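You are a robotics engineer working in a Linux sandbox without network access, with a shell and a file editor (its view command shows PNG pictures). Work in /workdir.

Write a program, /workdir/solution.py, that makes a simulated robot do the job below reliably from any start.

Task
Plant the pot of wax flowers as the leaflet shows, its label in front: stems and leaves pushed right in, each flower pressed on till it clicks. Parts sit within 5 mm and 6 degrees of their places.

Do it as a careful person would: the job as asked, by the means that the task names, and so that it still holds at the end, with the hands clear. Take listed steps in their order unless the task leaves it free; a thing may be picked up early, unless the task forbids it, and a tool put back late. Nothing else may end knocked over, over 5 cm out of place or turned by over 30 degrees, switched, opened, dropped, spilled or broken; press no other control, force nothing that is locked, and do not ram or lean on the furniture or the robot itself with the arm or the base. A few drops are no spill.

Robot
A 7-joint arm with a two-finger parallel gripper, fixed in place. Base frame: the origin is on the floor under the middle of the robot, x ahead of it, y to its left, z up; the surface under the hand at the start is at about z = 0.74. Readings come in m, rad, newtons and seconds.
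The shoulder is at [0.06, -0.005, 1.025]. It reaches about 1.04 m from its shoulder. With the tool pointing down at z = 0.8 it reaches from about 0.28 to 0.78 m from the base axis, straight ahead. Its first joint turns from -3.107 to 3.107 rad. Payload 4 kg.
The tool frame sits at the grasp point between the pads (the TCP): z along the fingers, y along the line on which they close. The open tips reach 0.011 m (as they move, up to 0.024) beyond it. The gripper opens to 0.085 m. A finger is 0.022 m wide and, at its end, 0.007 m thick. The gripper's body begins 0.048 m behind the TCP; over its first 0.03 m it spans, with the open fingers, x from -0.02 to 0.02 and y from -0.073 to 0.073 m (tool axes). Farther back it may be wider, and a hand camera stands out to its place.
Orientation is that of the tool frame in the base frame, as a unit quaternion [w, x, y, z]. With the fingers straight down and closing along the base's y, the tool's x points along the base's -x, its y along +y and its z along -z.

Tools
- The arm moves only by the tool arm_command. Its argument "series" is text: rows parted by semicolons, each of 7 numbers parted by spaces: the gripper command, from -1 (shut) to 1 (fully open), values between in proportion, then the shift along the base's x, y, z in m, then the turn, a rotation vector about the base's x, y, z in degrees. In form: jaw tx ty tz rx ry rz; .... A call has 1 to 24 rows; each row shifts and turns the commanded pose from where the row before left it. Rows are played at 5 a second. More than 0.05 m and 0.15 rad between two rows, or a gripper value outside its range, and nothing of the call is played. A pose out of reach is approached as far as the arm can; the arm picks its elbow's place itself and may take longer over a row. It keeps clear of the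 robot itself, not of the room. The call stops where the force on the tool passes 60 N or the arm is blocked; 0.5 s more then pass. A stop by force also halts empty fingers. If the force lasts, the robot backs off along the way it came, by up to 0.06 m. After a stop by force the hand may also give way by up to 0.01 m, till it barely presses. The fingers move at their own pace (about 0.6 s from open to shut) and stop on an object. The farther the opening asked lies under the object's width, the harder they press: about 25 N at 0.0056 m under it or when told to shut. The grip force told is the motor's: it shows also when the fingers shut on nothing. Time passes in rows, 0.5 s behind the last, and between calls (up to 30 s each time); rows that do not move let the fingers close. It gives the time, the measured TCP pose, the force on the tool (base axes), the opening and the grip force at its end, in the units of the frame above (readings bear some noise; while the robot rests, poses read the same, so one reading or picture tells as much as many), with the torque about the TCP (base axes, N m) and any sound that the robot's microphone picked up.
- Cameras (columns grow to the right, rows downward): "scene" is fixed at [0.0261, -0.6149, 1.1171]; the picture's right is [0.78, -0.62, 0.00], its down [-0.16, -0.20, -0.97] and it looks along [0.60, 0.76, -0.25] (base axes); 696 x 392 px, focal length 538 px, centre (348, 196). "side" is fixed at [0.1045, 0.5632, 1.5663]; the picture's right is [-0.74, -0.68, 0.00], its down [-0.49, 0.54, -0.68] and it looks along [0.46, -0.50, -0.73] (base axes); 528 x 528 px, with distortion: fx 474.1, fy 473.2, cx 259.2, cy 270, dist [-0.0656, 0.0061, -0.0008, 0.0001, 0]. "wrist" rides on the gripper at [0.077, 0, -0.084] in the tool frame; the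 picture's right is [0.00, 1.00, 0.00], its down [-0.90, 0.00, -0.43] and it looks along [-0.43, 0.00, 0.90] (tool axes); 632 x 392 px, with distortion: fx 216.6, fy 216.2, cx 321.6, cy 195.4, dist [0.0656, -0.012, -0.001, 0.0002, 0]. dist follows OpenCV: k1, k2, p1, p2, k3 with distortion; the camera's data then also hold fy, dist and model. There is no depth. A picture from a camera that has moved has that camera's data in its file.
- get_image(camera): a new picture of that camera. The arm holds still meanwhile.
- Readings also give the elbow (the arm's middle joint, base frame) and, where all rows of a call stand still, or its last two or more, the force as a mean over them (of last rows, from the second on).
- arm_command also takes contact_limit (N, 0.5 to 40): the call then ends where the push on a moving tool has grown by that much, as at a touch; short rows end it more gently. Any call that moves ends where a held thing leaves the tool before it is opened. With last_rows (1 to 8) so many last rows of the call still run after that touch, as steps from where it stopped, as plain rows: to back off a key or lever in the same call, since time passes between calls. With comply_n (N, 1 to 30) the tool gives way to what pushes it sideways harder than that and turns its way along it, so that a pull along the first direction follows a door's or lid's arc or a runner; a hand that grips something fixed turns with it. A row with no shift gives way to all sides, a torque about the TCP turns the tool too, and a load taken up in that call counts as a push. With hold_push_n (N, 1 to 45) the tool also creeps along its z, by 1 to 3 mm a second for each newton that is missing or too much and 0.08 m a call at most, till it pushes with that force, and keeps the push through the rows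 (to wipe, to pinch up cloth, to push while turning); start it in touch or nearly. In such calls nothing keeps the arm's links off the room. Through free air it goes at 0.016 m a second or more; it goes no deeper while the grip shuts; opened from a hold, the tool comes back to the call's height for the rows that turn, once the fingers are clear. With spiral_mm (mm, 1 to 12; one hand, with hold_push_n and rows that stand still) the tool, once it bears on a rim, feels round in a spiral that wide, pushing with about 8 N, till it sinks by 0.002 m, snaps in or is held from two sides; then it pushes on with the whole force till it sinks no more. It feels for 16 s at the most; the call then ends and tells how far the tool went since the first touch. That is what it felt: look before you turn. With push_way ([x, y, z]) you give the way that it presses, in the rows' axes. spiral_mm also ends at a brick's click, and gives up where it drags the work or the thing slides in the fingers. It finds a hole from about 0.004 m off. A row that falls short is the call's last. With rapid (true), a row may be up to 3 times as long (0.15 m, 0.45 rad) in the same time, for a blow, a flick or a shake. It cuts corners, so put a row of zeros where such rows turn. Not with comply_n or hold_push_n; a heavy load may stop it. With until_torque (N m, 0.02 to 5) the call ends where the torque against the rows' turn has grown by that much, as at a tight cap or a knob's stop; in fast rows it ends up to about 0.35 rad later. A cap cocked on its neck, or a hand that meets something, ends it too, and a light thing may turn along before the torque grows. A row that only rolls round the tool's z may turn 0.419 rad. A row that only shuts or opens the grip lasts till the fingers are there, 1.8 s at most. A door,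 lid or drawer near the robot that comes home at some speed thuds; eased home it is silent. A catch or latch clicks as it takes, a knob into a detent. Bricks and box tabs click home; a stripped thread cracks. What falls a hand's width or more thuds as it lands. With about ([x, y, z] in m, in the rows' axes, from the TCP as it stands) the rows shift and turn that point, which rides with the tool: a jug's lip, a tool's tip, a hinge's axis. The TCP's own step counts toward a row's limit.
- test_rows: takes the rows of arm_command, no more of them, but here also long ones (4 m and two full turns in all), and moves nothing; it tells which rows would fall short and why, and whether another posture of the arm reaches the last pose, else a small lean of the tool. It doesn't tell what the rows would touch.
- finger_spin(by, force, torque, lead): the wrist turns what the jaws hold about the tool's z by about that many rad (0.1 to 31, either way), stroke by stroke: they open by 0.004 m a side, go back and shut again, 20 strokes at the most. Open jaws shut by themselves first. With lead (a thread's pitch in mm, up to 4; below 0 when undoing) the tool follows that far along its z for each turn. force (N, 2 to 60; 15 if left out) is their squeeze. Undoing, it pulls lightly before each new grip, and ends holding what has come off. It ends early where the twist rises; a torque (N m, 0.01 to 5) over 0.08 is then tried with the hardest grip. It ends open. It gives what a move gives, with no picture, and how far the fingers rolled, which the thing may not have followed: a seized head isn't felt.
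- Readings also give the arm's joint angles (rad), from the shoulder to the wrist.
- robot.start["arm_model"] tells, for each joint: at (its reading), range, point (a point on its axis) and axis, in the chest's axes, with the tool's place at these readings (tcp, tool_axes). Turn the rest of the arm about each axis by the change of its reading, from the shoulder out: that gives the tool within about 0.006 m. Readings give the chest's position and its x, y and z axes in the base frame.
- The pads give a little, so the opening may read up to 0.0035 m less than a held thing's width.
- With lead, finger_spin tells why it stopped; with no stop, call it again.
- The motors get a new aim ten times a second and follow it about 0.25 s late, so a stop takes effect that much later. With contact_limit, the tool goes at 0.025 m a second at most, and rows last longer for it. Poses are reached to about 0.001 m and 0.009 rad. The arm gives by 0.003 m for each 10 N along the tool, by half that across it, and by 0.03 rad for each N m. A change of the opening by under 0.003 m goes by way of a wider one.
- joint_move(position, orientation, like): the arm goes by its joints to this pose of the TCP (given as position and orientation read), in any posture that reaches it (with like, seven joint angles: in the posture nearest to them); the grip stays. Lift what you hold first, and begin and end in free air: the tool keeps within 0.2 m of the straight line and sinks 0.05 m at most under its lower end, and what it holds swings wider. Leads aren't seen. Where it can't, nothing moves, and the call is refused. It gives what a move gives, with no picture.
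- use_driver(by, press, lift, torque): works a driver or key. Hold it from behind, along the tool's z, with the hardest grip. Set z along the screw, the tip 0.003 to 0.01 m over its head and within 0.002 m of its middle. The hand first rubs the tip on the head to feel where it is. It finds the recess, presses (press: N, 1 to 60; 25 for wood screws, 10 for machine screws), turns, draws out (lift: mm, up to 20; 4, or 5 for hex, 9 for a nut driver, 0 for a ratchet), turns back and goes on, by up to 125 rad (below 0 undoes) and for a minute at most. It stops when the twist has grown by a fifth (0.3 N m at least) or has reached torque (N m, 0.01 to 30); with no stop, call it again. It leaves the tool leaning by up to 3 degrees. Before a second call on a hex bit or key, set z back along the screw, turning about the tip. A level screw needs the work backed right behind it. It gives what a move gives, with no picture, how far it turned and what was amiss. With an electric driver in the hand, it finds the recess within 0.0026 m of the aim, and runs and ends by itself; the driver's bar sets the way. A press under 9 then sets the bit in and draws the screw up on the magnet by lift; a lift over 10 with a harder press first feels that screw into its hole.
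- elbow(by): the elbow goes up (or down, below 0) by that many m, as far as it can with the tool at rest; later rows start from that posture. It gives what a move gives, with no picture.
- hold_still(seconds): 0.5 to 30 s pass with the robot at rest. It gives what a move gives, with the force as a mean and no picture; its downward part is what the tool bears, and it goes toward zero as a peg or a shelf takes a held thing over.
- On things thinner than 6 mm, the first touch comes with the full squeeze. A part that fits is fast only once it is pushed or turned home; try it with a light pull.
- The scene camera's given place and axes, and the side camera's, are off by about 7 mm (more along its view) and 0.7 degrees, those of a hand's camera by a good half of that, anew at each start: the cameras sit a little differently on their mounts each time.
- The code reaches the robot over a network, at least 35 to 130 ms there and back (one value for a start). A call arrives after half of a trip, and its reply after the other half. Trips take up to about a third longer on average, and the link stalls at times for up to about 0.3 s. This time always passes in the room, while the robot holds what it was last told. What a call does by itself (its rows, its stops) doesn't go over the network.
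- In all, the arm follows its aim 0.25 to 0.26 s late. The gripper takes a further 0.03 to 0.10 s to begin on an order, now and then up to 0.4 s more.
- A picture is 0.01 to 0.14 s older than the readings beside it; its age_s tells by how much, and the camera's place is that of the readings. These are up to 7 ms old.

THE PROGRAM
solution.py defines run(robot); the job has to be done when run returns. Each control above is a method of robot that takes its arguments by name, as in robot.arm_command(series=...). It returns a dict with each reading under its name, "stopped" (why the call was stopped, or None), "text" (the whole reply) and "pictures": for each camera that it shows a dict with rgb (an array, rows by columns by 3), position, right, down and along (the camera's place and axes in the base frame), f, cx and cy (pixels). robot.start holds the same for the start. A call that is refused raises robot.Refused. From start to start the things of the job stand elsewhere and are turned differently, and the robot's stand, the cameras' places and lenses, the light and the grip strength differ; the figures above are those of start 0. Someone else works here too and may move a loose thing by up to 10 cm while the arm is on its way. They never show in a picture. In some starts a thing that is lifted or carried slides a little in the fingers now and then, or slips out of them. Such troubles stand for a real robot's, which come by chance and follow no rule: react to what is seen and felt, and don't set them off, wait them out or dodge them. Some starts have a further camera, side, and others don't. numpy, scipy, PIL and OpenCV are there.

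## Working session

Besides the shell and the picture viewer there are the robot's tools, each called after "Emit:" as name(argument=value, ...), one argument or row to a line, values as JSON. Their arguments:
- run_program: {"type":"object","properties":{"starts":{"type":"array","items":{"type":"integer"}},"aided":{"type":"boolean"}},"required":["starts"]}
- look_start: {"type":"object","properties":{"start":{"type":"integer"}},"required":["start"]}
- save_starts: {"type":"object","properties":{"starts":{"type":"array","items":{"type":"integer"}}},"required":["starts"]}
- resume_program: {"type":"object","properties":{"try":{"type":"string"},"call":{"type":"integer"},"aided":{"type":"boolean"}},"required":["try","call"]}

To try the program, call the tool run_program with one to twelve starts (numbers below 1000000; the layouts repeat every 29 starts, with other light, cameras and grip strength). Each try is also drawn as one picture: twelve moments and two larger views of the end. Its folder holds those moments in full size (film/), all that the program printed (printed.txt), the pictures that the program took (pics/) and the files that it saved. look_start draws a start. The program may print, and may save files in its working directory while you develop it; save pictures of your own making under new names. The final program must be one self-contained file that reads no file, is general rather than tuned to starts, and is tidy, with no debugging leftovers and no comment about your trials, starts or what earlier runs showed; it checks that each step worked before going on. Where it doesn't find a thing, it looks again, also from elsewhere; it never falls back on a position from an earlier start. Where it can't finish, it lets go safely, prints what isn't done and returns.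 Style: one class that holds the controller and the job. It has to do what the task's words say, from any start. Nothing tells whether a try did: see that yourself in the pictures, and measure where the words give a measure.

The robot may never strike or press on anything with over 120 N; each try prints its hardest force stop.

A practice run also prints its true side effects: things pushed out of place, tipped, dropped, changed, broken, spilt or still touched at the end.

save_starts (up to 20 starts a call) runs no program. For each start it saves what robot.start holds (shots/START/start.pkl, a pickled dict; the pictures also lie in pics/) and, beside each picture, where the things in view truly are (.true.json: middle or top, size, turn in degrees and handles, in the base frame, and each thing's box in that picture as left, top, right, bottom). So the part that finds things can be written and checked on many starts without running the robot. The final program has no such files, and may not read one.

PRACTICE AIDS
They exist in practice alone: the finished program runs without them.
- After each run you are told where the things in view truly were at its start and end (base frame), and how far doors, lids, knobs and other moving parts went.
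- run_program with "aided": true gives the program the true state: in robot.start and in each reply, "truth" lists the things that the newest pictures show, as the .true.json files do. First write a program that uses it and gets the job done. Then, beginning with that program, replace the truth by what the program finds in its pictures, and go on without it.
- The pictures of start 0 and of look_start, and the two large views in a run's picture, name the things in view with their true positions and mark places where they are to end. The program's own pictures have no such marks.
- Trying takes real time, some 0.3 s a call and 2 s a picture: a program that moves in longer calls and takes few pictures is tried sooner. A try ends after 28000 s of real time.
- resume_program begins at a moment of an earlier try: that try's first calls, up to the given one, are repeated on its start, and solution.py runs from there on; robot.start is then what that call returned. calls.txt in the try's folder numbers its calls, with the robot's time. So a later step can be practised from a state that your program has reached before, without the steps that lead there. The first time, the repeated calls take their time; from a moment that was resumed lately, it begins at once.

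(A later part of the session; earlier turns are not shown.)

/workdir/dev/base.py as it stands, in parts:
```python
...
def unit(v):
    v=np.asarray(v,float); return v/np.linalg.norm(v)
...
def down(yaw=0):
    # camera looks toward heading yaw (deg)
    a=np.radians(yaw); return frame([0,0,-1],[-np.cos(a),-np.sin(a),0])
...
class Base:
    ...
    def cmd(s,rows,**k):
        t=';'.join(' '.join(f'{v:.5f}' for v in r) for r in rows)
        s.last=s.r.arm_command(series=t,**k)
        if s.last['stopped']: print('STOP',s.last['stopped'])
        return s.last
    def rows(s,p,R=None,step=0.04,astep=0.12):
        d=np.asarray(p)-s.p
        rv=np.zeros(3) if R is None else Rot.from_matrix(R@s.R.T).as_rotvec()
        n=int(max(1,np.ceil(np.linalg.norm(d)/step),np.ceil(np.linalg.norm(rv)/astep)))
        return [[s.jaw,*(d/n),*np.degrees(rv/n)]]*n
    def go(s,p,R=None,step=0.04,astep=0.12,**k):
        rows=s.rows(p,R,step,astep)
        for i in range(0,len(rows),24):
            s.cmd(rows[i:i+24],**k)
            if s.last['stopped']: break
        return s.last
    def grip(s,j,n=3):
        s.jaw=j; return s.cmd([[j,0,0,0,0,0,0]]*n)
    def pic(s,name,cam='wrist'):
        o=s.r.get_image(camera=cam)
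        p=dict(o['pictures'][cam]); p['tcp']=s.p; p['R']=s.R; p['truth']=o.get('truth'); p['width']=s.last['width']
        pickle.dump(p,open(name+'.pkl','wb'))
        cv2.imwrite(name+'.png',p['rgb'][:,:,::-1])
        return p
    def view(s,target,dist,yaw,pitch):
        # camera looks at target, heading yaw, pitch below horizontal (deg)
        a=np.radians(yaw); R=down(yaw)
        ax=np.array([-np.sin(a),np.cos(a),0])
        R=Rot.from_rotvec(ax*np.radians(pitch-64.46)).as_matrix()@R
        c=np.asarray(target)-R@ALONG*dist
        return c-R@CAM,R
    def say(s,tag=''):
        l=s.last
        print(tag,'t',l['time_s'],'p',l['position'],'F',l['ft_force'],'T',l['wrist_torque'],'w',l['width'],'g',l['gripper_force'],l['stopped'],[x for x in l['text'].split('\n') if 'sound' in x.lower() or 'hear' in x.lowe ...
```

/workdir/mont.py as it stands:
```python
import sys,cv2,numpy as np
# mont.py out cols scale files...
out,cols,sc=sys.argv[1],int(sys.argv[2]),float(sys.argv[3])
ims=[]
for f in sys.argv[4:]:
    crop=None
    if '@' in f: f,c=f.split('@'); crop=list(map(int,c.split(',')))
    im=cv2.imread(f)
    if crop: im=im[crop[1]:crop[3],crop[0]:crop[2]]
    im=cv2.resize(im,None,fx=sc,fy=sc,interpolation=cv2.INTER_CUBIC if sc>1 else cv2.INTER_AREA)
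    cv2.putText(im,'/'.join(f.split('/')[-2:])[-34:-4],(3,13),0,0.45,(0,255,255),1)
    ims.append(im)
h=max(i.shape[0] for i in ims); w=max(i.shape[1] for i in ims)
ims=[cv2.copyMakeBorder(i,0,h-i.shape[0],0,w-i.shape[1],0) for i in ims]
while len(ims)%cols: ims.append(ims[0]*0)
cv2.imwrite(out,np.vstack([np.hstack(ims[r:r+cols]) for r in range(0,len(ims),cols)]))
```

View /workdir/pics/a.png

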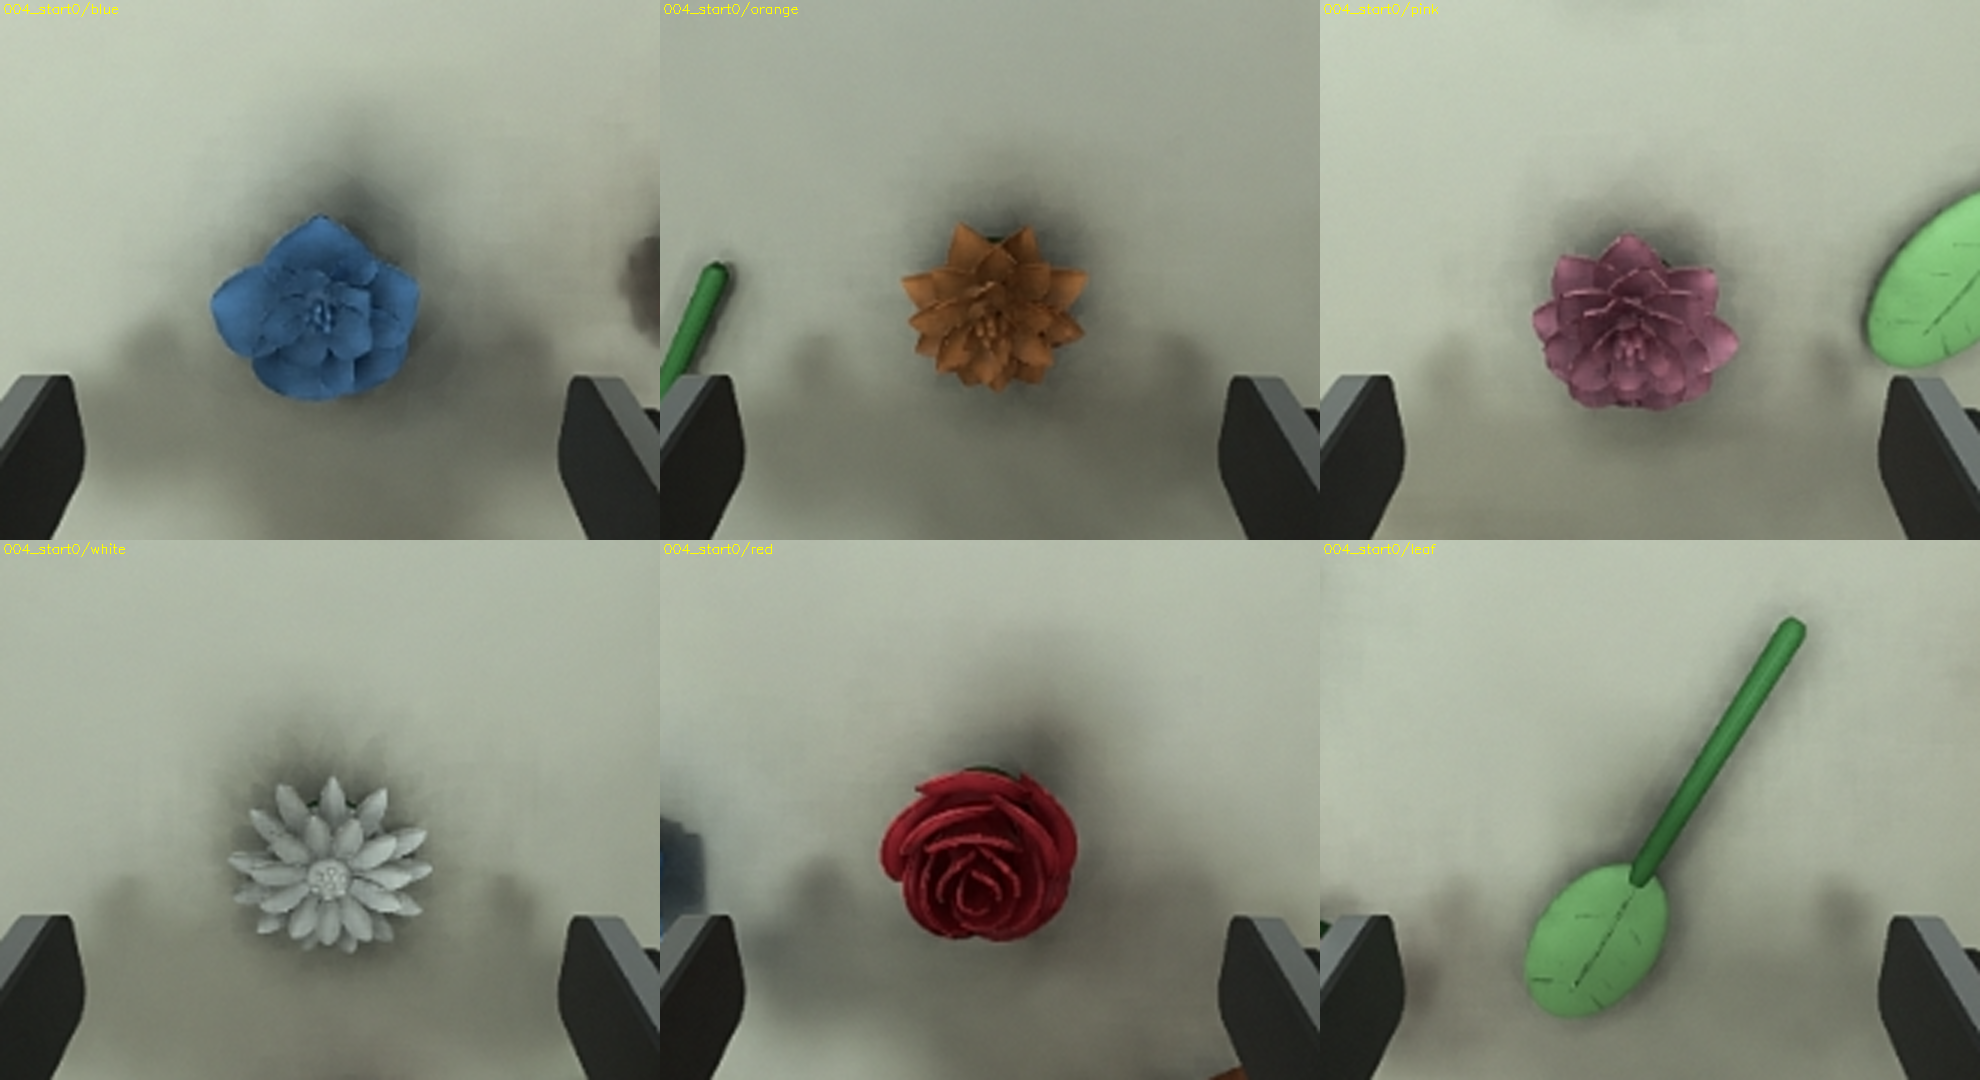

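View /workdir/pics/b.png

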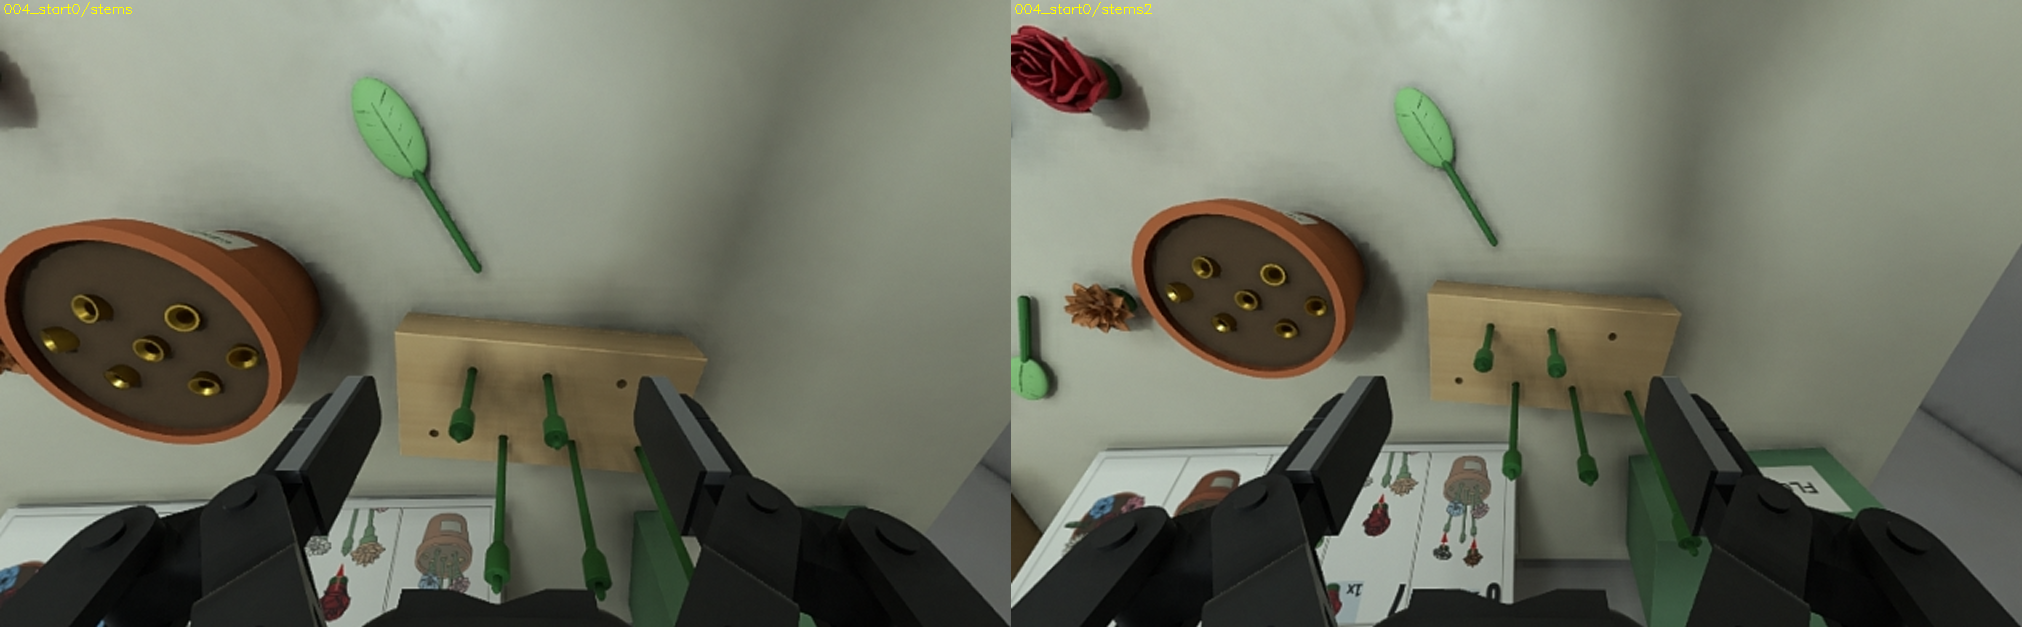

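View /workdir/pics/c.png

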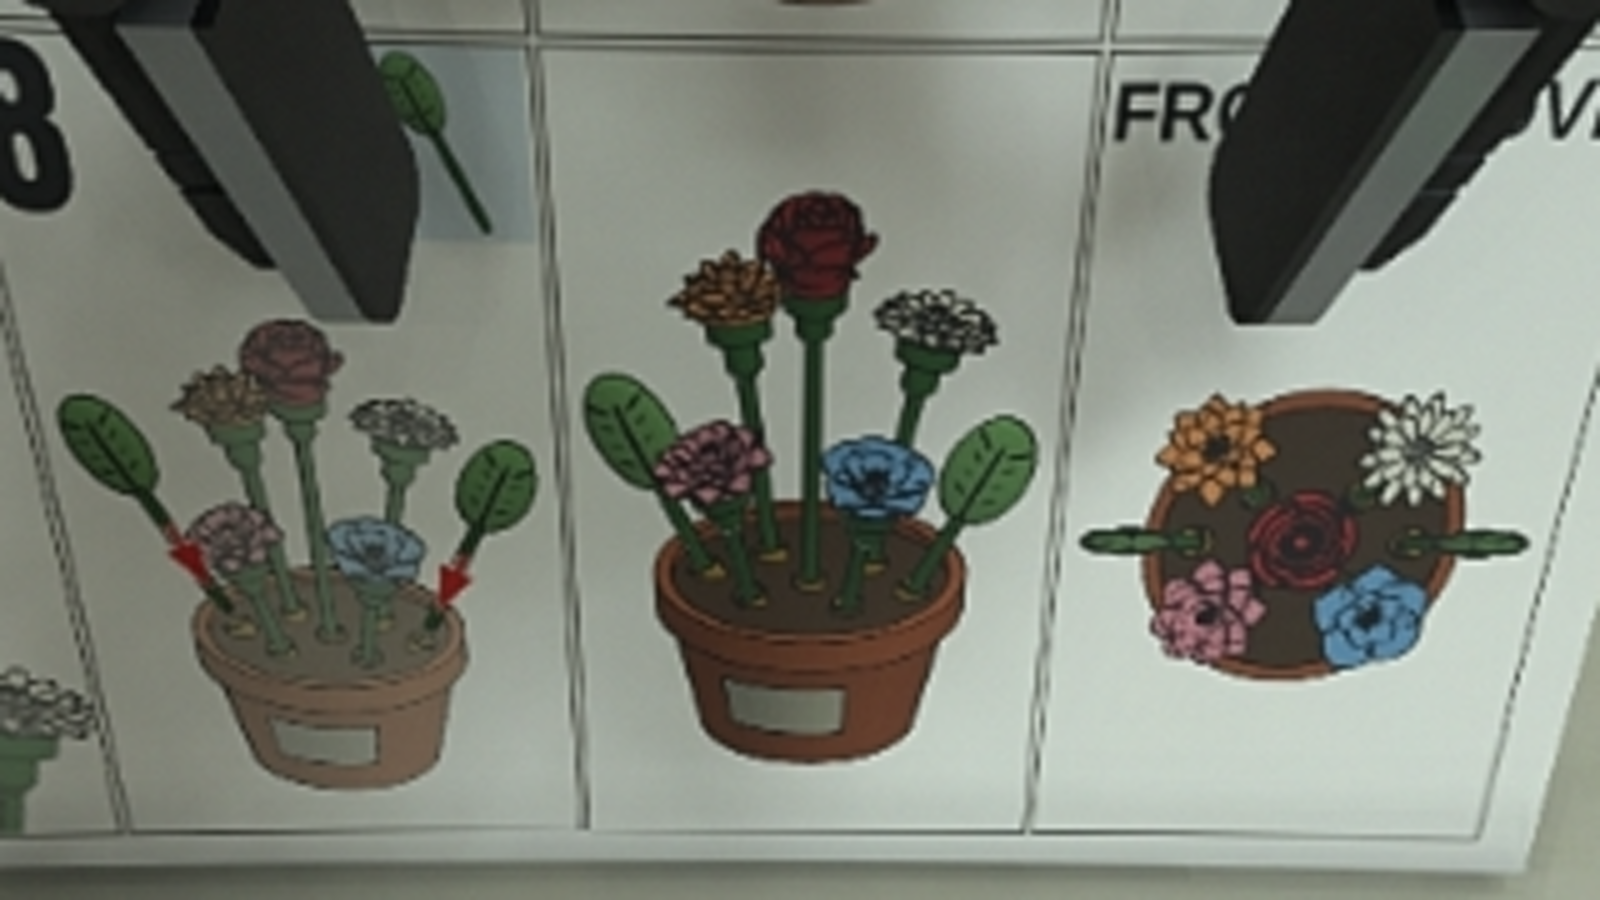

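```bash
cd /workdir; cat > dev/e2.py <<'E'
def run(robot):
    s=Base(robot)
    def err(tag,p,R): print(tag,'t',s.last['time_s'],np.round((s.p-p)*1000,1),np.round(np.degrees(Rot.from_matrix(s.R@R.T).as_rotvec()),2),s.last['joint angles'])
    p=np.array([0.5,0.0,1.0]); R=down(-60)
    s.go(p,R); err('a',p,R)
    for i in range(3):
        s.last=robot.hold_still(seconds=0.5); err('hold',p,R)
    for i in range(2):
        s.grip(1,1); err('zero',p,R)
    for i in range(3):
        s.go(p,R); err('again',p,R)
    p=np.array([0.55,0.1,0.95]); R=down(-90)
    s.cmd(s.rows(p,R)+[[1,0,0,0,0,0,0]]*3); err('b',p,R)
    s.last=robot.hold_still(seconds=0.5); err('hold',p,R)
    p=np.array([0.55,0.1,0.90]); 
    s.cmd(s.rows(p,R,0.01)); err('c',p,R)
    s.last=robot.hold_still(seconds=0.5); err('hold',p,R)
    s.cmd(s.rows(p,R,0.01)); err('c',p,R)
    pot=np.array([0.576,0.153,0.81])
    i=0
    for (d,yaw,pitch) in [(0.15,-20,64.5),(0.13,-20,80),(0.15,-70,64.5),(0.15,-120,60),(0.15,-160,64.5),(0.15,-200,64.5),(0.14,-250,80),(0.15,-300,55),(0.15,-340,60)]:
        p,R=s.view(pot,d,yaw,pitch); s.go(p,R); s.go(p,R); s.last=robot.hold_still(seconds=0.5); err('v',p,R); s.pic(f'pot{i}'); i+=1
    # turn the pot by its rim
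    c=np.array([0.576,0.153,0]); 
    def rim(az,z):
        a=np.radians(az); return c+[0.0565*np.cos(a),0.0565*np.sin(a),z],down(az-90)
    s.jaw=-0.45
    p,R=rim(174,0.87); s.go(p,R); s.go(p,R); s.say('over'); s.pic('rim0')
    s.go(p-[0,0,0.06],R,step=0.005,contact_limit=5); s.say('touch')
    s.go(s.p+[0,0,0.003],R); s.grip(-1,5); s.say('grip'); s.pic('rim1'); s.pic('rim1s','side')
    z=s.p[2]
    for k in range(3):
        s.cmd([[-1,0,0,0,0,0,5]]*6,about=list(c+[0,0,z]-s.p)); s.say('turn')
    s.pic('rim2','side')
    s.cmd([[-1,-0.01,0,0,0,0,0]]*7); s.say('pull')
    s.grip(-0.45); s.go(s.p+[0,0,0.1]); s.pic('end'); 
E
cat dev/base.py dev/e2.py > solution.py
```

```text
(no output)
```

Emit:
run_program(
  starts=[0],
)

```text
start 0: the program ran to its end; ended at 70 s after 68 calls; force stops 0; side effects: none; picture: runs/005_start0/film.png
truly, at the start (base frame, m): clay flower pot middle [0.576, 0.153, 0.777], turned -96.0 degrees; short stem middle [0.621, 0.352, 0.789], turned -95.0 degrees; short stem middle [0.617, 0.303, 0.789], turned -95.0 degrees; medium stem middle [0.679, 0.372, 0.806], turned -95.0 degrees; medium stem middle [0.675, 0.322, 0.806], turned -95.0 degrees; long stem middle [0.686, 0.422, 0.824], turned -95.0 degrees; leaf pick middle [0.654, -0.102, 0.745], turned 61.0 degrees; leaf pick middle [0.505, 0.278, 0.745], turned -61.0 degrees; pink peony head middle [0.689, -0.192, 0.755], turned -148.0 degrees; blue blossom head middle [0.462, -0.034, 0.752], turned -27.0 degrees; orange succulent head middle [0.608, -0.008, 0.755], turned -24.0 degrees; white daisy head middle [0.584, -0.197, 0.75], turned 113.0 degrees; red rose head middle [0.452, 0.059, 0.759], turned -106.0 degrees; dried moss pack middle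 [0.86, -0.33, 0.785], turned -95.0 degrees
truly, at the end (base frame, m): clay flower pot middle [0.576, 0.152, 0.777], turned -78.0 degrees; short stem middle [0.621, 0.352, 0.789], turned -95.0 degrees; short stem middle [0.617, 0.303, 0.789], turned -95.0 degrees; medium stem middle [0.679, 0.372, 0.806], turned -95.0 degrees; medium stem middle [0.675, 0.322, 0.806], turned -95.0 degrees; long stem middle [0.686, 0.422, 0.824], turned -95.0 degrees; leaf pick middle [0.654, -0.102, 0.745], turned 61.0 degrees; leaf pick middle [0.505, 0.278, 0.745], turned -61.0 degrees; pink peony head middle [0.689, -0.192, 0.755], turned -148.0 degrees; blue blossom head middle [0.462, -0.034, 0.752], turned -27.0 degrees; orange succulent head middle [0.608, -0.008, 0.755], turned -24.0 degrees; white daisy head middle [0.584, -0.197, 0.75], turned 113.0 degrees; red rose head middle [0.452, 0.059, 0.759], turned -106.0 degrees; stem holder middle [0.649, 0.35, 0.756], turned -95.0 degrees; flower pot leaflet middle [0.869, 0.11, 0.873], turned -90.0 degrees
hold t 11.9 [ -52.6 -103.2   48.6] [-0.08 -0.08 30.82] [0.714, 1.21, 2.107, 1.616, -1.138, 2.049, -3.065]
c t 12.8 [ -52.2 -102.3   96.9] [-0.08 -0.57 30.82] [0.719, 1.211, 2.108, 1.627, -1.143, 2.044, -3.063]
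hold t 13.9 [ -52.3 -102.6   96.8] [-0.08 -0.57 30.82] [0.717, 1.211, 2.107, 1.627, -1.143, 2.044, -3.065]
c t 14.7 [ -53.2 -102.1   95.8] [-0.08 -0.57 30.82] [0.721, 1.213, 2.107, 1.632, -1.141, 2.042, -3.063]
v t 18.5 [ 0.8 -0.4 -0.2] [-0.17 -0.24  0.19] [0.902, 1.323, 1.716, 1.428, -1.342, 1.738, -2.925]
v t 21.9 [-0.4  0.6 -0.3] [ 0.26 -0.18 -0.03] [0.656, 1.36, 1.58, 1.073, -1.372, 1.948, -3.06]
v t 24.8 [ 21.8   2.4 -24.2] [11.4  10.92 48.89] [0.656, 1.435, 1.74, 1.082, -1.51, 2.051, -3.058]
v t 27.6 [ 28.5  -1.1 -23.9] [20.63  7.06 97.58] [0.668, 1.435, 1.745, 1.1, -1.506, 2.046, -3.06]
v t 30.5 [ 33.8  -3.3 -22.1] [ 19.01  -0.41 137.65] [0.674, 1.433, 1.747, 1.11, -1.501, 2.047, -3.054]
v t 35.1 [ 31.  -13.1 -22.5] [ 20.83  -8.16 175.8 ] [0.682, 1.433, 1.747, 1.136, -1.496, 2.04, -3.061]
v t 41.7 [-0.1 -0.1  0.6] [ 0.03  0.05 -0.37] [1.11, 1.14, 1.37, 1.471, -0.89, 1.279, -0.993]
v t 46.3 [ 0.1 -0.7  0.5] [-0.15 -0.03  0.07] [0.901, 1.035, 1.363, 1.6, -1.196, 1.389, -1.475]
v t 50.2 [-0.5  0.9  0.3] [ 0.04 -0.07 -0.06] [0.955, 1.129, 1.473, 1.532, -1.189, 1.452, -2.248]
over t 53.7 p [0.5197, 0.158, 0.8697] F [0.9, -0.5, 0.2] T [-0.04, 0.01, -0.02] w 0.0241 g 0.0 None []
STOP stopped in row 10: the force on the tool changed by as much as was asked; the commanded pose now lies on the row's line, as far along as the tool got
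touch t 56.3 p [0.52, 0.1597, 0.8318] F [-1.1, 0.3, 1.3] T [0.0, 0.0, 0.0] w 0.0235 g 0.1 stopped in row 10: the force on the tool changed by as much as was asked; the commanded pose now lies on the row's line, as far along as the tool got []
grip t 59.0 p [0.5199, 0.1595, 0.835] F [-2.3, -0.3, 0.1] T [-0.02, 0.02, -0.08] w 0.0044 g 22.6 None []
STOP stopped in row 6: the held thing left the tool; the commanded pose is now the measured one
turn t 61.0 p [0.5229, 0.1357, 0.8366] F [0.2, 0.4, 0.0] T [-0.02, -0.01, -0.01] w 0.0 g 20.7 stopped in row 6: the held thing left the tool; the commanded pose is now the measured one []
turn t 62.8 p [0.5375, 0.1122, 0.8367] F [-0.8, 0.7, 3.8] T [-0.01, 0.02, 0.01] w 0.0 g 19.8 None []
turn t 64.6 p [0.5646, 0.0972, 0.8374] F [0.1, -0.1, -0.4] T [0.03, -0.01, -0.02] w 0.0 g 20.3 None []
pull t 66.7 p [0.4939, 0.0974, 0.8362] F [-0.7, 0.0, -0.3] T [0.0, 0.03, -0.01] w 0.0 g 20.3 None []
```

```bash
cd /workdir; cat $(ls -d runs/*/ | tail -1)printed.txt
```

```text
a t 2.7 [-0.6 -4.1  0. ] [-0.33 -0.34  1.33] [0.712, 1.211, 2.11, 1.609, -1.14, 2.049, -3.061]
hold t 3.8 [-0.8 -4.6 -0.3] [-0.06 -0.1   1.33] [0.709, 1.208, 2.105, 1.607, -1.14, 2.049, -3.06]
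hold t 4.9 [-0.8 -4.6 -0.4] [-0.06 -0.1   1.33] [0.709, 1.208, 2.105, 1.607, -1.14, 2.049, -3.06]
hold t 6.0 [-0.8 -4.6 -0.3] [-0.06 -0.1   1.33] [0.709, 1.208, 2.105, 1.607, -1.14, 2.049, -3.06]
zero t 6.8 [-0.8 -4.6 -0.3] [-0.06 -0.1   1.33] [0.709, 1.208, 2.105, 1.607, -1.14, 2.049, -3.06]
zero t 7.6 [-0.8 -4.6 -0.3] [-0.06 -0.1   1.33] [0.709, 1.208, 2.105, 1.607, -1.14, 2.049, -3.06]
again t 8.4 [-1.7 -3.9 -0.3] [-0.06 -0.1   1.33] [0.712, 1.208, 2.105, 1.611, -1.138, 2.049, -3.058]
again t 9.2 [-1.7 -3.9 -0.3] [-0.06 -0.1   1.33] [0.71, 1.208, 2.105, 1.611, -1.138, 2.049, -3.058]
again t 10.1 [-2.6 -3.2 -1.5] [-0.06 -0.1   0.82] [0.714, 1.21, 2.107, 1.616, -1.138, 2.049, -3.065]
b t 10.8 [ -52.5 -103.2   48.6] [-0.08 -0.08 30.82] [0.714, 1.21, 2.107, 1.616, -1.138, 2.049, -3.065]
hold t 11.9 [ -52.6 -103.2   48.6] [-0.08 -0.08 30.82] [0.714, 1.21, 2.107, 1.616, -1.138, 2.049, -3.065]
c t 12.8 [ -52.2 -102.3   96.9] [-0.08 -0.57 30.82] [0.719, 1.211, 2.108, 1.627, -1.143, 2.044, -3.063]
hold t 13.9 [ -52.3 -102.6   96.8] [-0.08 -0.57 30.82] [0.717, 1.211, 2.107, 1.627, -1.143, 2.044, -3.065]
c t 14.7 [ -53.2 -102.1   95.8] [-0.08 -0.57 30.82] [0.721, 1.213, 2.107, 1.632, -1.141, 2.042, -3.063]
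v t 18.5 [ 0.8 -0.4 -0.2] [-0.17 -0.24  0.19] [0.902, 1.323, 1.716, 1.428, -1.342, 1.738, -2.925]
v t 21.9 [-0.4  0.6 -0.3] [ 0.26 -0.18 -0.03] [0.656, 1.36, 1.58, 1.073, -1.372, 1.948, -3.06]
v t 24.8 [ 21.8   2.4 -24.2] [11.4  10.92 48.89] [0.656, 1.435, 1.74, 1.082, -1.51, 2.051, -3.058]
v t 27.6 [ 28.5  -1.1 -23.9] [20.63  7.06 97.58] [0.668, 1.435, 1.745, 1.1, -1.506, 2.046, -3.06]
v t 30.5 [ 33.8  -3.3 -22.1] [ 19.01  -0.41 137.65] [0.674, 1.433, 1.747, 1.11, -1.501, 2.047, -3.054]
v t 35.1 [ 31.  -13.1 -22.5] [ 20.83  -8.16 175.8 ] [0.682, 1.433, 1.747, 1.136, -1.496, 2.04, -3.061]
v t 41.7 [-0.1 -0.1  0.6] [ 0.03  0.05 -0.37] [1.11, 1.14, 1.37, 1.471, -0.89, 1.279, -0.993]
v t 46.3 [ 0.1 -0.7  0.5] [-0.15 -0.03  0.07] [0.901, 1.035, 1.363, 1.6, -1.196, 1.389, -1.475]
v t 50.2 [-0.5  0.9  0.3] [ 0.04 -0.07 -0.06] [0.955, 1.129, 1.473, 1.532, -1.189, 1.452, -2.248]
over t 53.7 p [0.5197, 0.158, 0.8697] F [0.9, -0.5, 0.2] T [-0.04, 0.01, -0.02] w 0.0241 g 0.0 None []
STOP stopped in row 10: the force on the tool changed by as much as was asked; the commanded pose now lies on the row's line, as far along as the tool got
touch t 56.3 p [0.52, 0.1597, 0.8318] F [-1.1, 0.3, 1.3] T [0.0, 0.0, 0.0] w 0.0235 g 0.1 stopped in row 10: the force on the tool changed by as much as was asked; the commanded pose now lies on the row's line, as far along as the tool got []
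grip t 59.0 p [0.5199, 0.1595, 0.835] F [-2.3, -0.3, 0.1] T [-0.02, 0.02, -0.08] w 0.0044 g 22.6 None []
STOP stopped in row 6: the held thing left the tool; the commanded pose is now the measured one
turn t 61.0 p [0.5229, 0.1357, 0.8366] F [0.2, 0.4, 0.0] T [-0.02, -0.01, -0.01] w 0.0 g 20.7 stopped in row 6: the held thing left the tool; the commanded pose is now the measured one []
turn t 62.8 p [0.5375, 0.1122, 0.8367] F [-0.8, 0.7, 3.8] T [-0.01, 0.02, 0.01] w 0.0 g 19.8 None []
turn t 64.6 p [0.5646, 0.0972, 0.8374] F [0.1, -0.1, -0.4] T [0.03, -0.01, -0.02] w 0.0 g 20.3 None []
pull t 66.7 p [0.4939, 0.0974, 0.8362] F [-0.7, 0.0, -0.3] T [0.0, 0.03, -0.01] w 0.0 g 20.3 None []
```

```bash
cd /workdir; r=runs/005_start0; python3 mont.py pics/a.png 3 3.2 $r/pot{0,1,6,7,8}.png@215,95,425,295 $r/rim0.png@215,95,425,295; python3 mont.py pics/b.png 2 3 $r/rim1s.png@130,130,380,400 $r/rim2.png@130,130,380,400
```

```text
(no output)
```

View /workdir/pics/a.png

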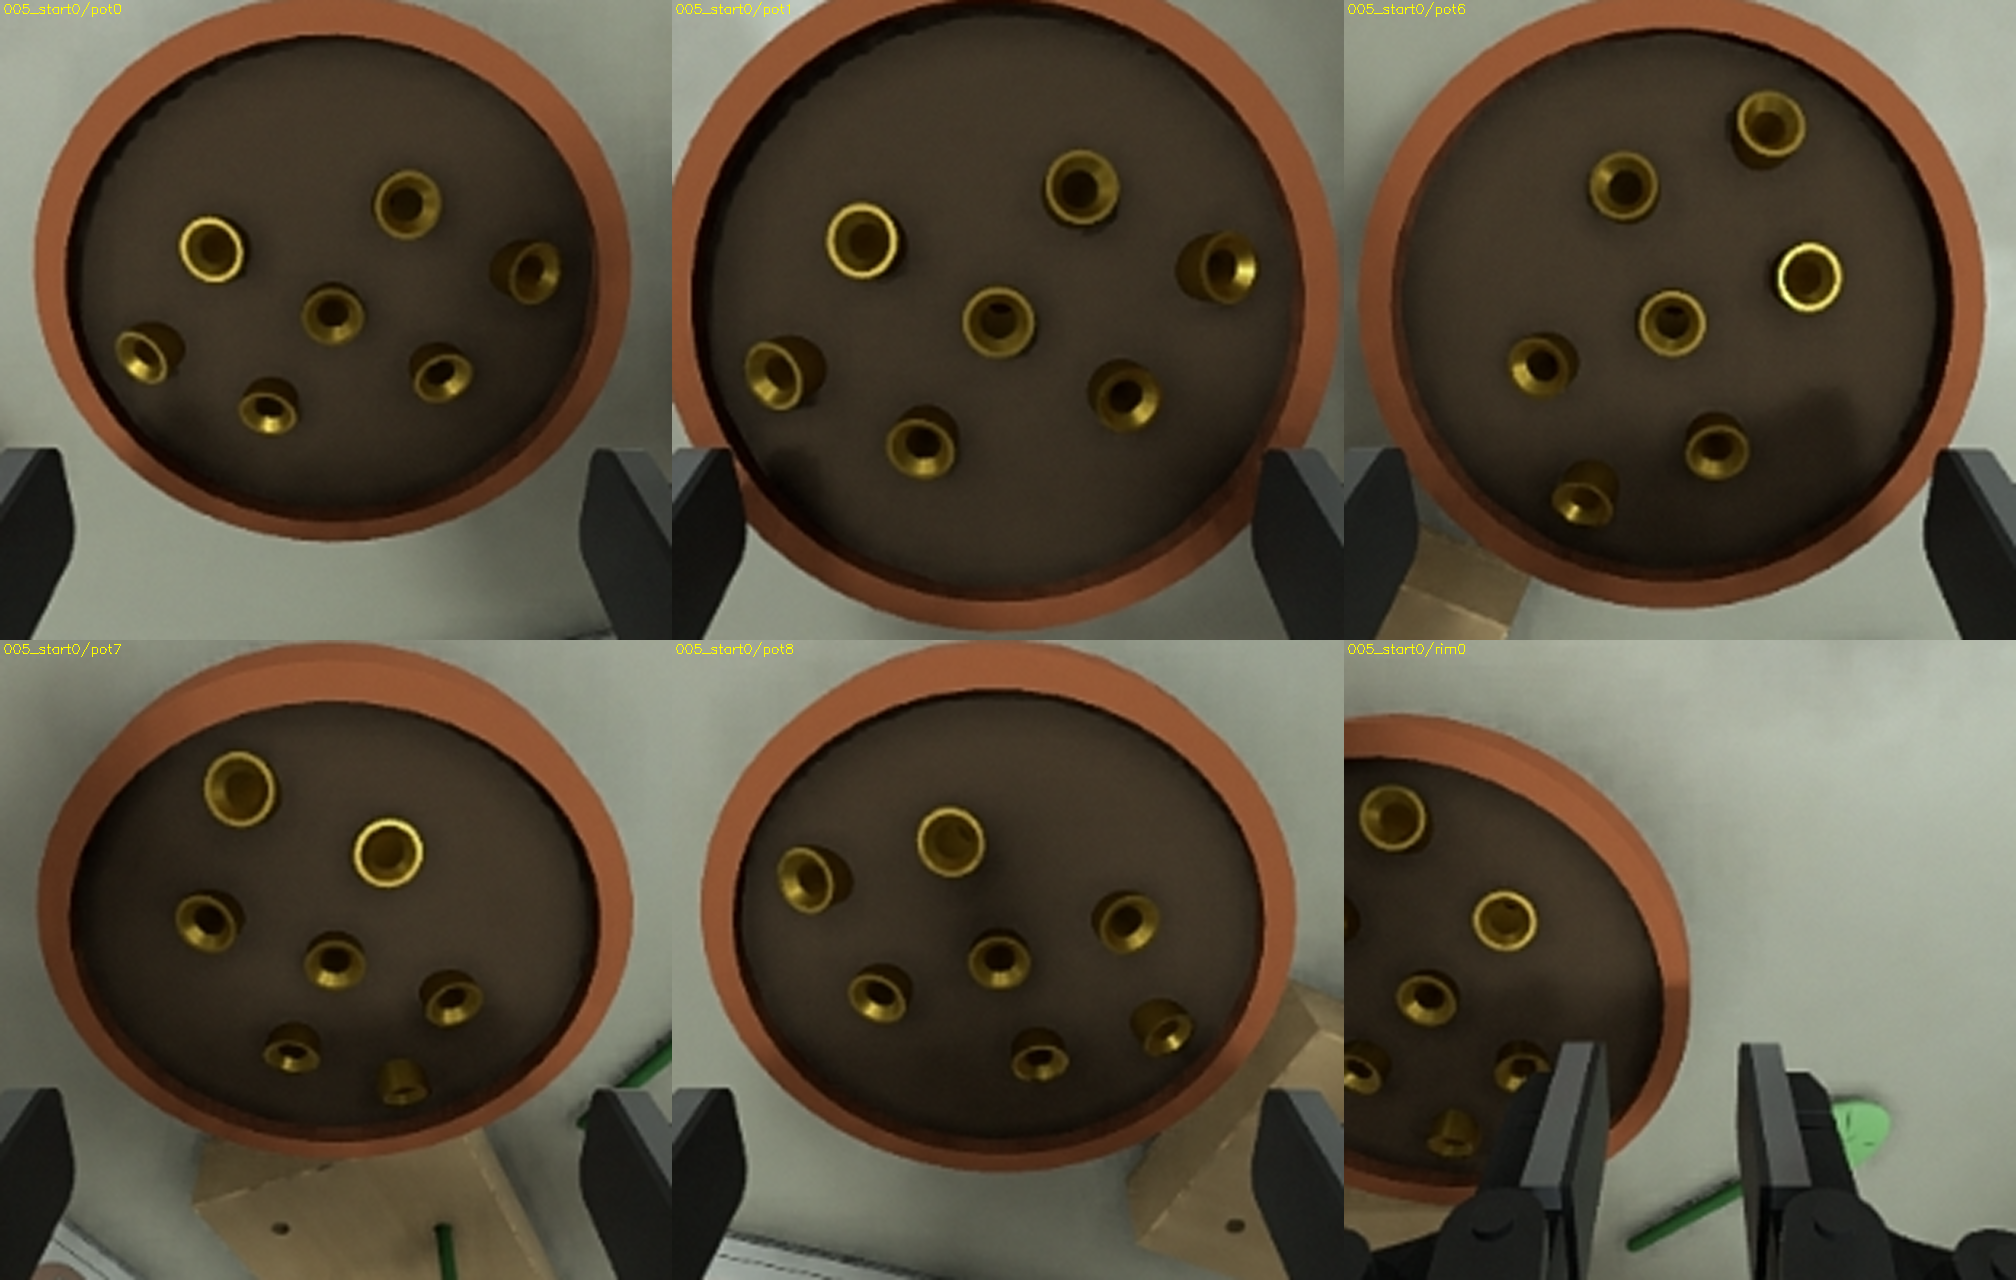

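```bash
cd /workdir; cat > dev/kin.py <<'E'
class Kin:
    def __init__(s,start):
        m=start['arm_model']; s.at=np.array(m['at']); s.lo,s.hi=np.array(m['range']).T
        c=np.array(start['chest position'])
        s.pt=np.array(m['point'])+c; s.ax=np.array(m['axis']); s.ax/=np.linalg.norm(s.ax,axis=1)[:,None]
        s.tcp=np.array(m['tcp'])+c; s.R0=np.array(m['tool_axes']).T
        s.K=[np.array([[0,-a[2],a[1]],[a[2],0,-a[0]],[-a[1],a[0],0]]) for a in s.ax]; s.K2=[k@k for k in s.K]
    def fk(s,q):
        R=np.eye(3); t=np.zeros(3); P=np.empty((7,3)); A=np.empty((7,3))
        d=np.asarray(q)-s.at; sn=np.sin(d); cs=1-np.cos(d)
        for i in range(7):
            P[i]=R@s.pt[i]+t; A[i]=R@s.ax[i]
            R=R@(np.eye(3)+sn[i]*s.K[i]+cs[i]*s.K2[i]); t=P[i]-R@s.pt[i]
        return R@s.tcp+t,R@s.R0,P,A
    def ik(s,p,R,q,it=40):
        q=np.array(q,float)
        for _ in range(it):
            t,Rq,P,A=s.fk(q)
            e=np.r_[p-t,0.3*cv2.Rodrigues(R@Rq.T)[0].ravel()]
            if e@e<1e-8: break
            J=np.vstack([np.cross(A,t-P).T,0.3*A.T])
            W=np.array([1,1,0.3,1,1,1,1.])
            dq=W*(J.T@np.linalg.solve((J*W)@J.T+1e-4*np.eye(6),e))
            q+=dq*min(1,0.5/np.abs(dq).max())
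        return q,np.linalg.norm(e)
E
python3 - <<'E'
import numpy as np,cv2,pickle
exec(open('dev/kin.py').read())
st=pickle.load(open('shots/0/start.pkl','rb'))
k=Kin(st)
np.set_printoptions(precision=4,suppress=True)
for n,q in dict(pot0=[0.902, 1.323, 1.716, 1.428, -1.342, 1.738, -2.925],pot6=[1.11, 1.14, 1.37, 1.471, -0.89, 1.279, -0.993],pot7=[0.901, 1.035, 1.363, 1.6, -1.196, 1.389, -1.475],pot8=[0.955, 1.129, 1.473, 1.532, -1.189, 1.452, -2.248]).items():
    d=pickle.load(open(f'runs/005_start0/{n}.pkl','rb'))
    t,R,P,A=k.fk(q); print(t-d['tcp'],cv2.Rodrigues(R@d['R'].T)[0].ravel())
    Rc=np.array([d['right'],d['down'],d['along']]).T
    print('  cam',d['R'].T@(d['position']-d['tcp']),(d['R'].T@Rc).T.ravel())
t,R,P,A=k.fk(np.zeros(7)); print(t,R,P,A,sep='\n')
for i in range(40):
    st=pickle.load(open(f'shots/{i}/start.pkl','rb')); k=Kin(st); t,R,P,A=k.fk(np.zeros(7)); w=st['pictures']['wrist']
    from scipy.spatial.transform import Rotation as Rot
    o=st['orientation']; Rt=Rot.from_quat(o[1:]+o[:1]).as_matrix()
    if i<14: print(i,t,P[1],st['joint angles'][6],w['rgb'].shape,w['f'],w['fy'],w['cx'],w['cy'],w['dist'],Rt.T@(w['position']-st['position']),Rt.T@w['along'])
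E
```

```text
[ 0.0008 -0.0011 -0.0002] [-0.0017 -0.0026 -0.002 ]
  cam [ 0.0769  0.0009 -0.084 ] [ 0.0012  1.      0.0005 -0.9018  0.0012 -0.4321 -0.4322 -0.      0.9018]
[ 0.0004 -0.0006  0.0002] [ 0.001   0.0002 -0.0009]
  cam [ 0.0764 -0.0002 -0.0844] [ 0.0026  1.      0.0001 -0.9026  0.0024 -0.4303 -0.4303  0.001   0.9027]
[ 0.0002 -0.0001 -0.0001] [ 0.0004 -0.0001 -0.0011]
  cam [ 0.0764  0.0007 -0.0842] [ 0.0013  0.9999 -0.0001 -0.9025  0.0012 -0.4303 -0.4304  0.0006  0.9027]
[ 0.0003  0.001  -0.0002] [0.0036 0.0006 0.0006]
  cam [ 0.0766  0.0002 -0.0843] [ 0.0017  1.     -0.0016 -0.9029  0.0009 -0.43   -0.43    0.0021  0.9028]
[0.0598 0.0012 2.0693]
[[-1.     -0.     -0.0001]
 [ 0.     -1.     -0.    ]
 [-0.0001 -0.      1.    ]]
[[ 0.06   -0.0001  0.8963]
 [ 0.06   -0.0055  1.0247]
 [ 0.06   -0.0119  1.235 ]
 [ 0.0599 -0.0055  1.4454]
 [ 0.0599  0.0008  1.6539]
 [ 0.0599  0.001   1.7598]
 [ 0.0598  0.0012  1.9273]]
[[ 0.      0.      1.    ]
 [-0.      1.      0.    ]
 [ 0.0001 -0.     -1.    ]
 [ 0.0001  1.      0.    ]
 [ 0.     -0.     -1.    ]
 [ 0.0001  1.      0.    ]
 [ 0.0001  0.     -1.    ]]
0 [0.0598 0.0012 2.0693] [ 0.06   -0.0055  1.0247] -2.45 (392, 632, 3) 216.6 216.2 321.6 195.4 [ 0.0656 -0.012  -0.001   0.0002  0.    ] [ 0.077   0.0005 -0.0844] [-0.4311 -0.0001  0.9023]
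1 [0.0601 0.0013 2.0695] [ 0.0601 -0.0054  1.0249] 2.241 (392, 632, 3) 216.6 216.2 321.6 195.4 [ 0.0656 -0.012  -0.001   0.0002  0.    ] [ 0.0767  0.0006 -0.0846] [-0.4298 -0.002   0.903 ]
2 [0.0603 0.0012 2.0694] [ 0.0601 -0.0055  1.0248] 2.609 (392, 632, 3) 216.6 216.2 321.6 195.4 [ 0.0656 -0.012  -0.001   0.0002  0.    ] [ 0.0767 -0.0002 -0.0844] [-0.4301  0.0006  0.9027]
3 [0.0599 0.0014 2.0694] [ 0.0599 -0.0054  1.0248] 2.487 (392, 632, 3) 216.6 216.2 321.6 195.4 [ 0.0656 -0.012  -0.001   0.0002  0.    ] [ 0.0768 -0.0006 -0.0845] [-0.4293  0.0011  0.9032]
4 [0.0599 0.0015 2.0694] [ 0.0599 -0.0053  1.0248] 2.433 (392, 632, 3) 216.6 216.2 321.6 195.4 [ 0.0656 -0.012  -0.001   0.0002  0.    ] [ 0.0772 -0.0001 -0.0844] [-0.4302 -0.0006  0.9027]
5 [0.06   0.0012 2.0696] [ 0.06   -0.0056  1.025 ] -2.775 (392, 632, 3) 216.6 216.2 321.6 195.4 [ 0.0656 -0.012  -0.001   0.0002  0.    ] [ 0.0774  0.0001 -0.0844] [-0.4306  0.0001  0.9026]
6 [0.06   0.0014 2.0694] [ 0.0599 -0.0054  1.0248] 2.405 (392, 632, 3) 216.6 216.2 321.6 195.4 [ 0.0656 -0.012  -0.001   0.0002  0.    ] [ 0.0762  0.0001 -0.0844] [-0.4301  0.0004  0.9028]
7 [0.0598 0.0015 2.0692] [ 0.06   -0.0053  1.0246] 2.602 (392, 632, 3) 216.6 216.2 321.6 195.4 [ 0.0656 -0.012  -0.001   0.0002  0.    ] [ 0.0768 -0.0006 -0.0847] [-0.4294 -0.0007  0.9032]
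8 [0.0601 0.0013 2.0694] [ 0.0601 -0.0053  1.0248] 2.66 (392, 632, 3) 216.6 216.2 321.6 195.4 [ 0.0656 -0.012  -0.001   0.0002  0.    ] [ 0.0772 -0.0005 -0.0847] [-0.4313  0.0006  0.9022]
9 [0.0603 0.0013 2.0692] [ 0.0602 -0.0053  1.0246] 2.562 (392, 632, 3) 216.6 216.2 321.6 195.4 [ 0.0656 -0.012  -0.001   0.0002  0.    ] [ 0.0764 -0.0004 -0.0844] [-0.4301 -0.0003  0.9028]
10 [0.0602 0.0015 2.0698] [ 0.0602 -0.0053  1.0251] -2.454 (392, 632, 3) 216.6 216.2 321.6 195.4 [ 0.0656 -0.012  -0.001   0.0002  0.    ] [ 0.0773 -0.0006 -0.0847] [-0.4305 -0.0005  0.9026]
11 [0.0599 0.0013 2.0694] [ 0.06   -0.0054  1.0248] 2.745 (392, 632, 3) 216.6 216.2 321.6 195.4 [ 0.0656 -0.012  -0.001   0.0002  0.    ] [ 0.077  -0.0008 -0.0841] [-0.4301  0.0005  0.9028]
12 [0.0599 0.0015 2.0694] [ 0.0598 -0.0051  1.0248] 2.457 (392, 632, 3) 216.6 216.2 321.6 195.4 [ 0.0656 -0.012  -0.001   0.0002  0.    ] [ 0.077   0.0003 -0.0847] [-0.4302  0.0003  0.9027]
13 [0.0598 0.0012 2.0694] [ 0.0598 -0.0055  1.0248] 1.888 (392, 632, 3) 216.6 216.2 321.6 195.4 [ 0.0656 -0.012  -0.001   0.0002  0.    ] [ 0.0768  0.0005 -0.0844] [-0.4305  0.0008  0.9026]
```

```bash
cd /workdir; cat >> dev/base.py <<'E'
    def posture(s,p,R):
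        k=s.k=getattr(s,'k',None) or Kin(s.r.start)
        best=None
        az=np.arctan2(p[1],p[0]-0.06); h=np.arctan2(-R[1,0],-R[0,0])
        for q3 in (0,0.6,-0.6):
            q7=(h-az)%(2*np.pi)-np.pi
            q,e=k.ik(p,R,[az+q3*0.6,0.6,q3,1.3,0,1.3,q7])
            q=(q+np.pi)%(2*np.pi)-np.pi
            m=np.minimum(q-k.lo,k.hi-q).min()
            c=e*1000+max(0,0.3-m)*10+abs(q[2])
            if best is None or c<best[0]: best=c,q,e,m
        return best[1:]
    def jm(s,p,R):
        q,e,m=s.posture(p,R); x,y,z,w=Rot.from_matrix(R).as_quat()
        try:
            s.last=s.r.joint_move(position=[float(v) for v in p],orientation=[w,x,y,z],like=[float(v) for v in q])
        except s.r.Refused as ex:
            print('refused',ex,q,e,m); return False
        print('jm',s.last['time_s'],np.round(q,2),s.last['joint angles'],np.round((s.p-p)*1000,1),np.round(np.degrees(Rot.from_matrix(s.R@R.T).as_rotvec()),2),s.last['stopped'])
        return True
    def still(s,t=0.5): s.last=s.r.hold_still(seconds=t)
E
cat > dev/e3.py <<'E'
def run(robot):
    s=Base(robot)
    def err(tag,p,R): print(tag,'t',s.last['time_s'],np.round((s.p-p)*1000,1),np.round(np.degrees(Rot.from_matrix(s.R@R.T).as_rotvec()),2),s.last['joint angles'])
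    sc=robot.start['pictures']['scene']
    p=sc['position']+0.45*unit(sc['along']*[1,1,0]); p[2]=0.93
    h=np.degrees(np.arctan2(sc['along'][1],sc['along'][0]))
    for i,dh in enumerate([90,180]):
        s.jm(p,down(h+dh)); s.still(); err('h',p,down(h+dh))
        for j in (1,0,-1):
            s.grip(j); s.pic(f'g{i}_{j}','scene'); 
            if i==0: s.pic(f'w{j}')
    s.grip(1)
    pot=np.array([0.576,0.153,0.81])
    i=0
    s.jm([0.5,0.1,1.0],down(180))
    for (d,yaw,pitch) in [(0.15,60,64.5),(0.13,100,80),(0.15,140,55),(0.13,180,90),(0.15,220,64.5),(0.15,260,50),(0.13,300,90),(0.15,330,60)]:
        p,R=s.view(pot,d,yaw,pitch); s.go(p,R); err('v0',p,R); s.still(); err('v',p,R); s.pic(f'pot{i}'); i+=1
    p=np.array([0.576,0.153,0.87]); R=down(-96+90+45+180)
    s.go(p,R); s.go(p,R); s.pic('over')
    s.jaw=0.9
    s.go(p-[0,0,0.06],R,step=0.005,contact_limit=4); s.say('touch')
    s.go(s.p+[0,0,0.008],R); s.grip(0.55,5); s.say('grip'); s.pic('rim1')
    for k in range(3):
        s.cmd([[s.jaw,0,0,0,0,0,-5]]*6); s.say('turn')
    s.pic('rim2')
    s.cmd([[s.jaw,-0.01,0,0,0,0,0]]*7); s.say('pull')
    s.grip(1); s.go(s.p+[0,0,0.1]); s.pic('end'); 
E
cat dev/kin.py dev/base.py dev/e3.py > solution.py
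```

```text
(no output)
```

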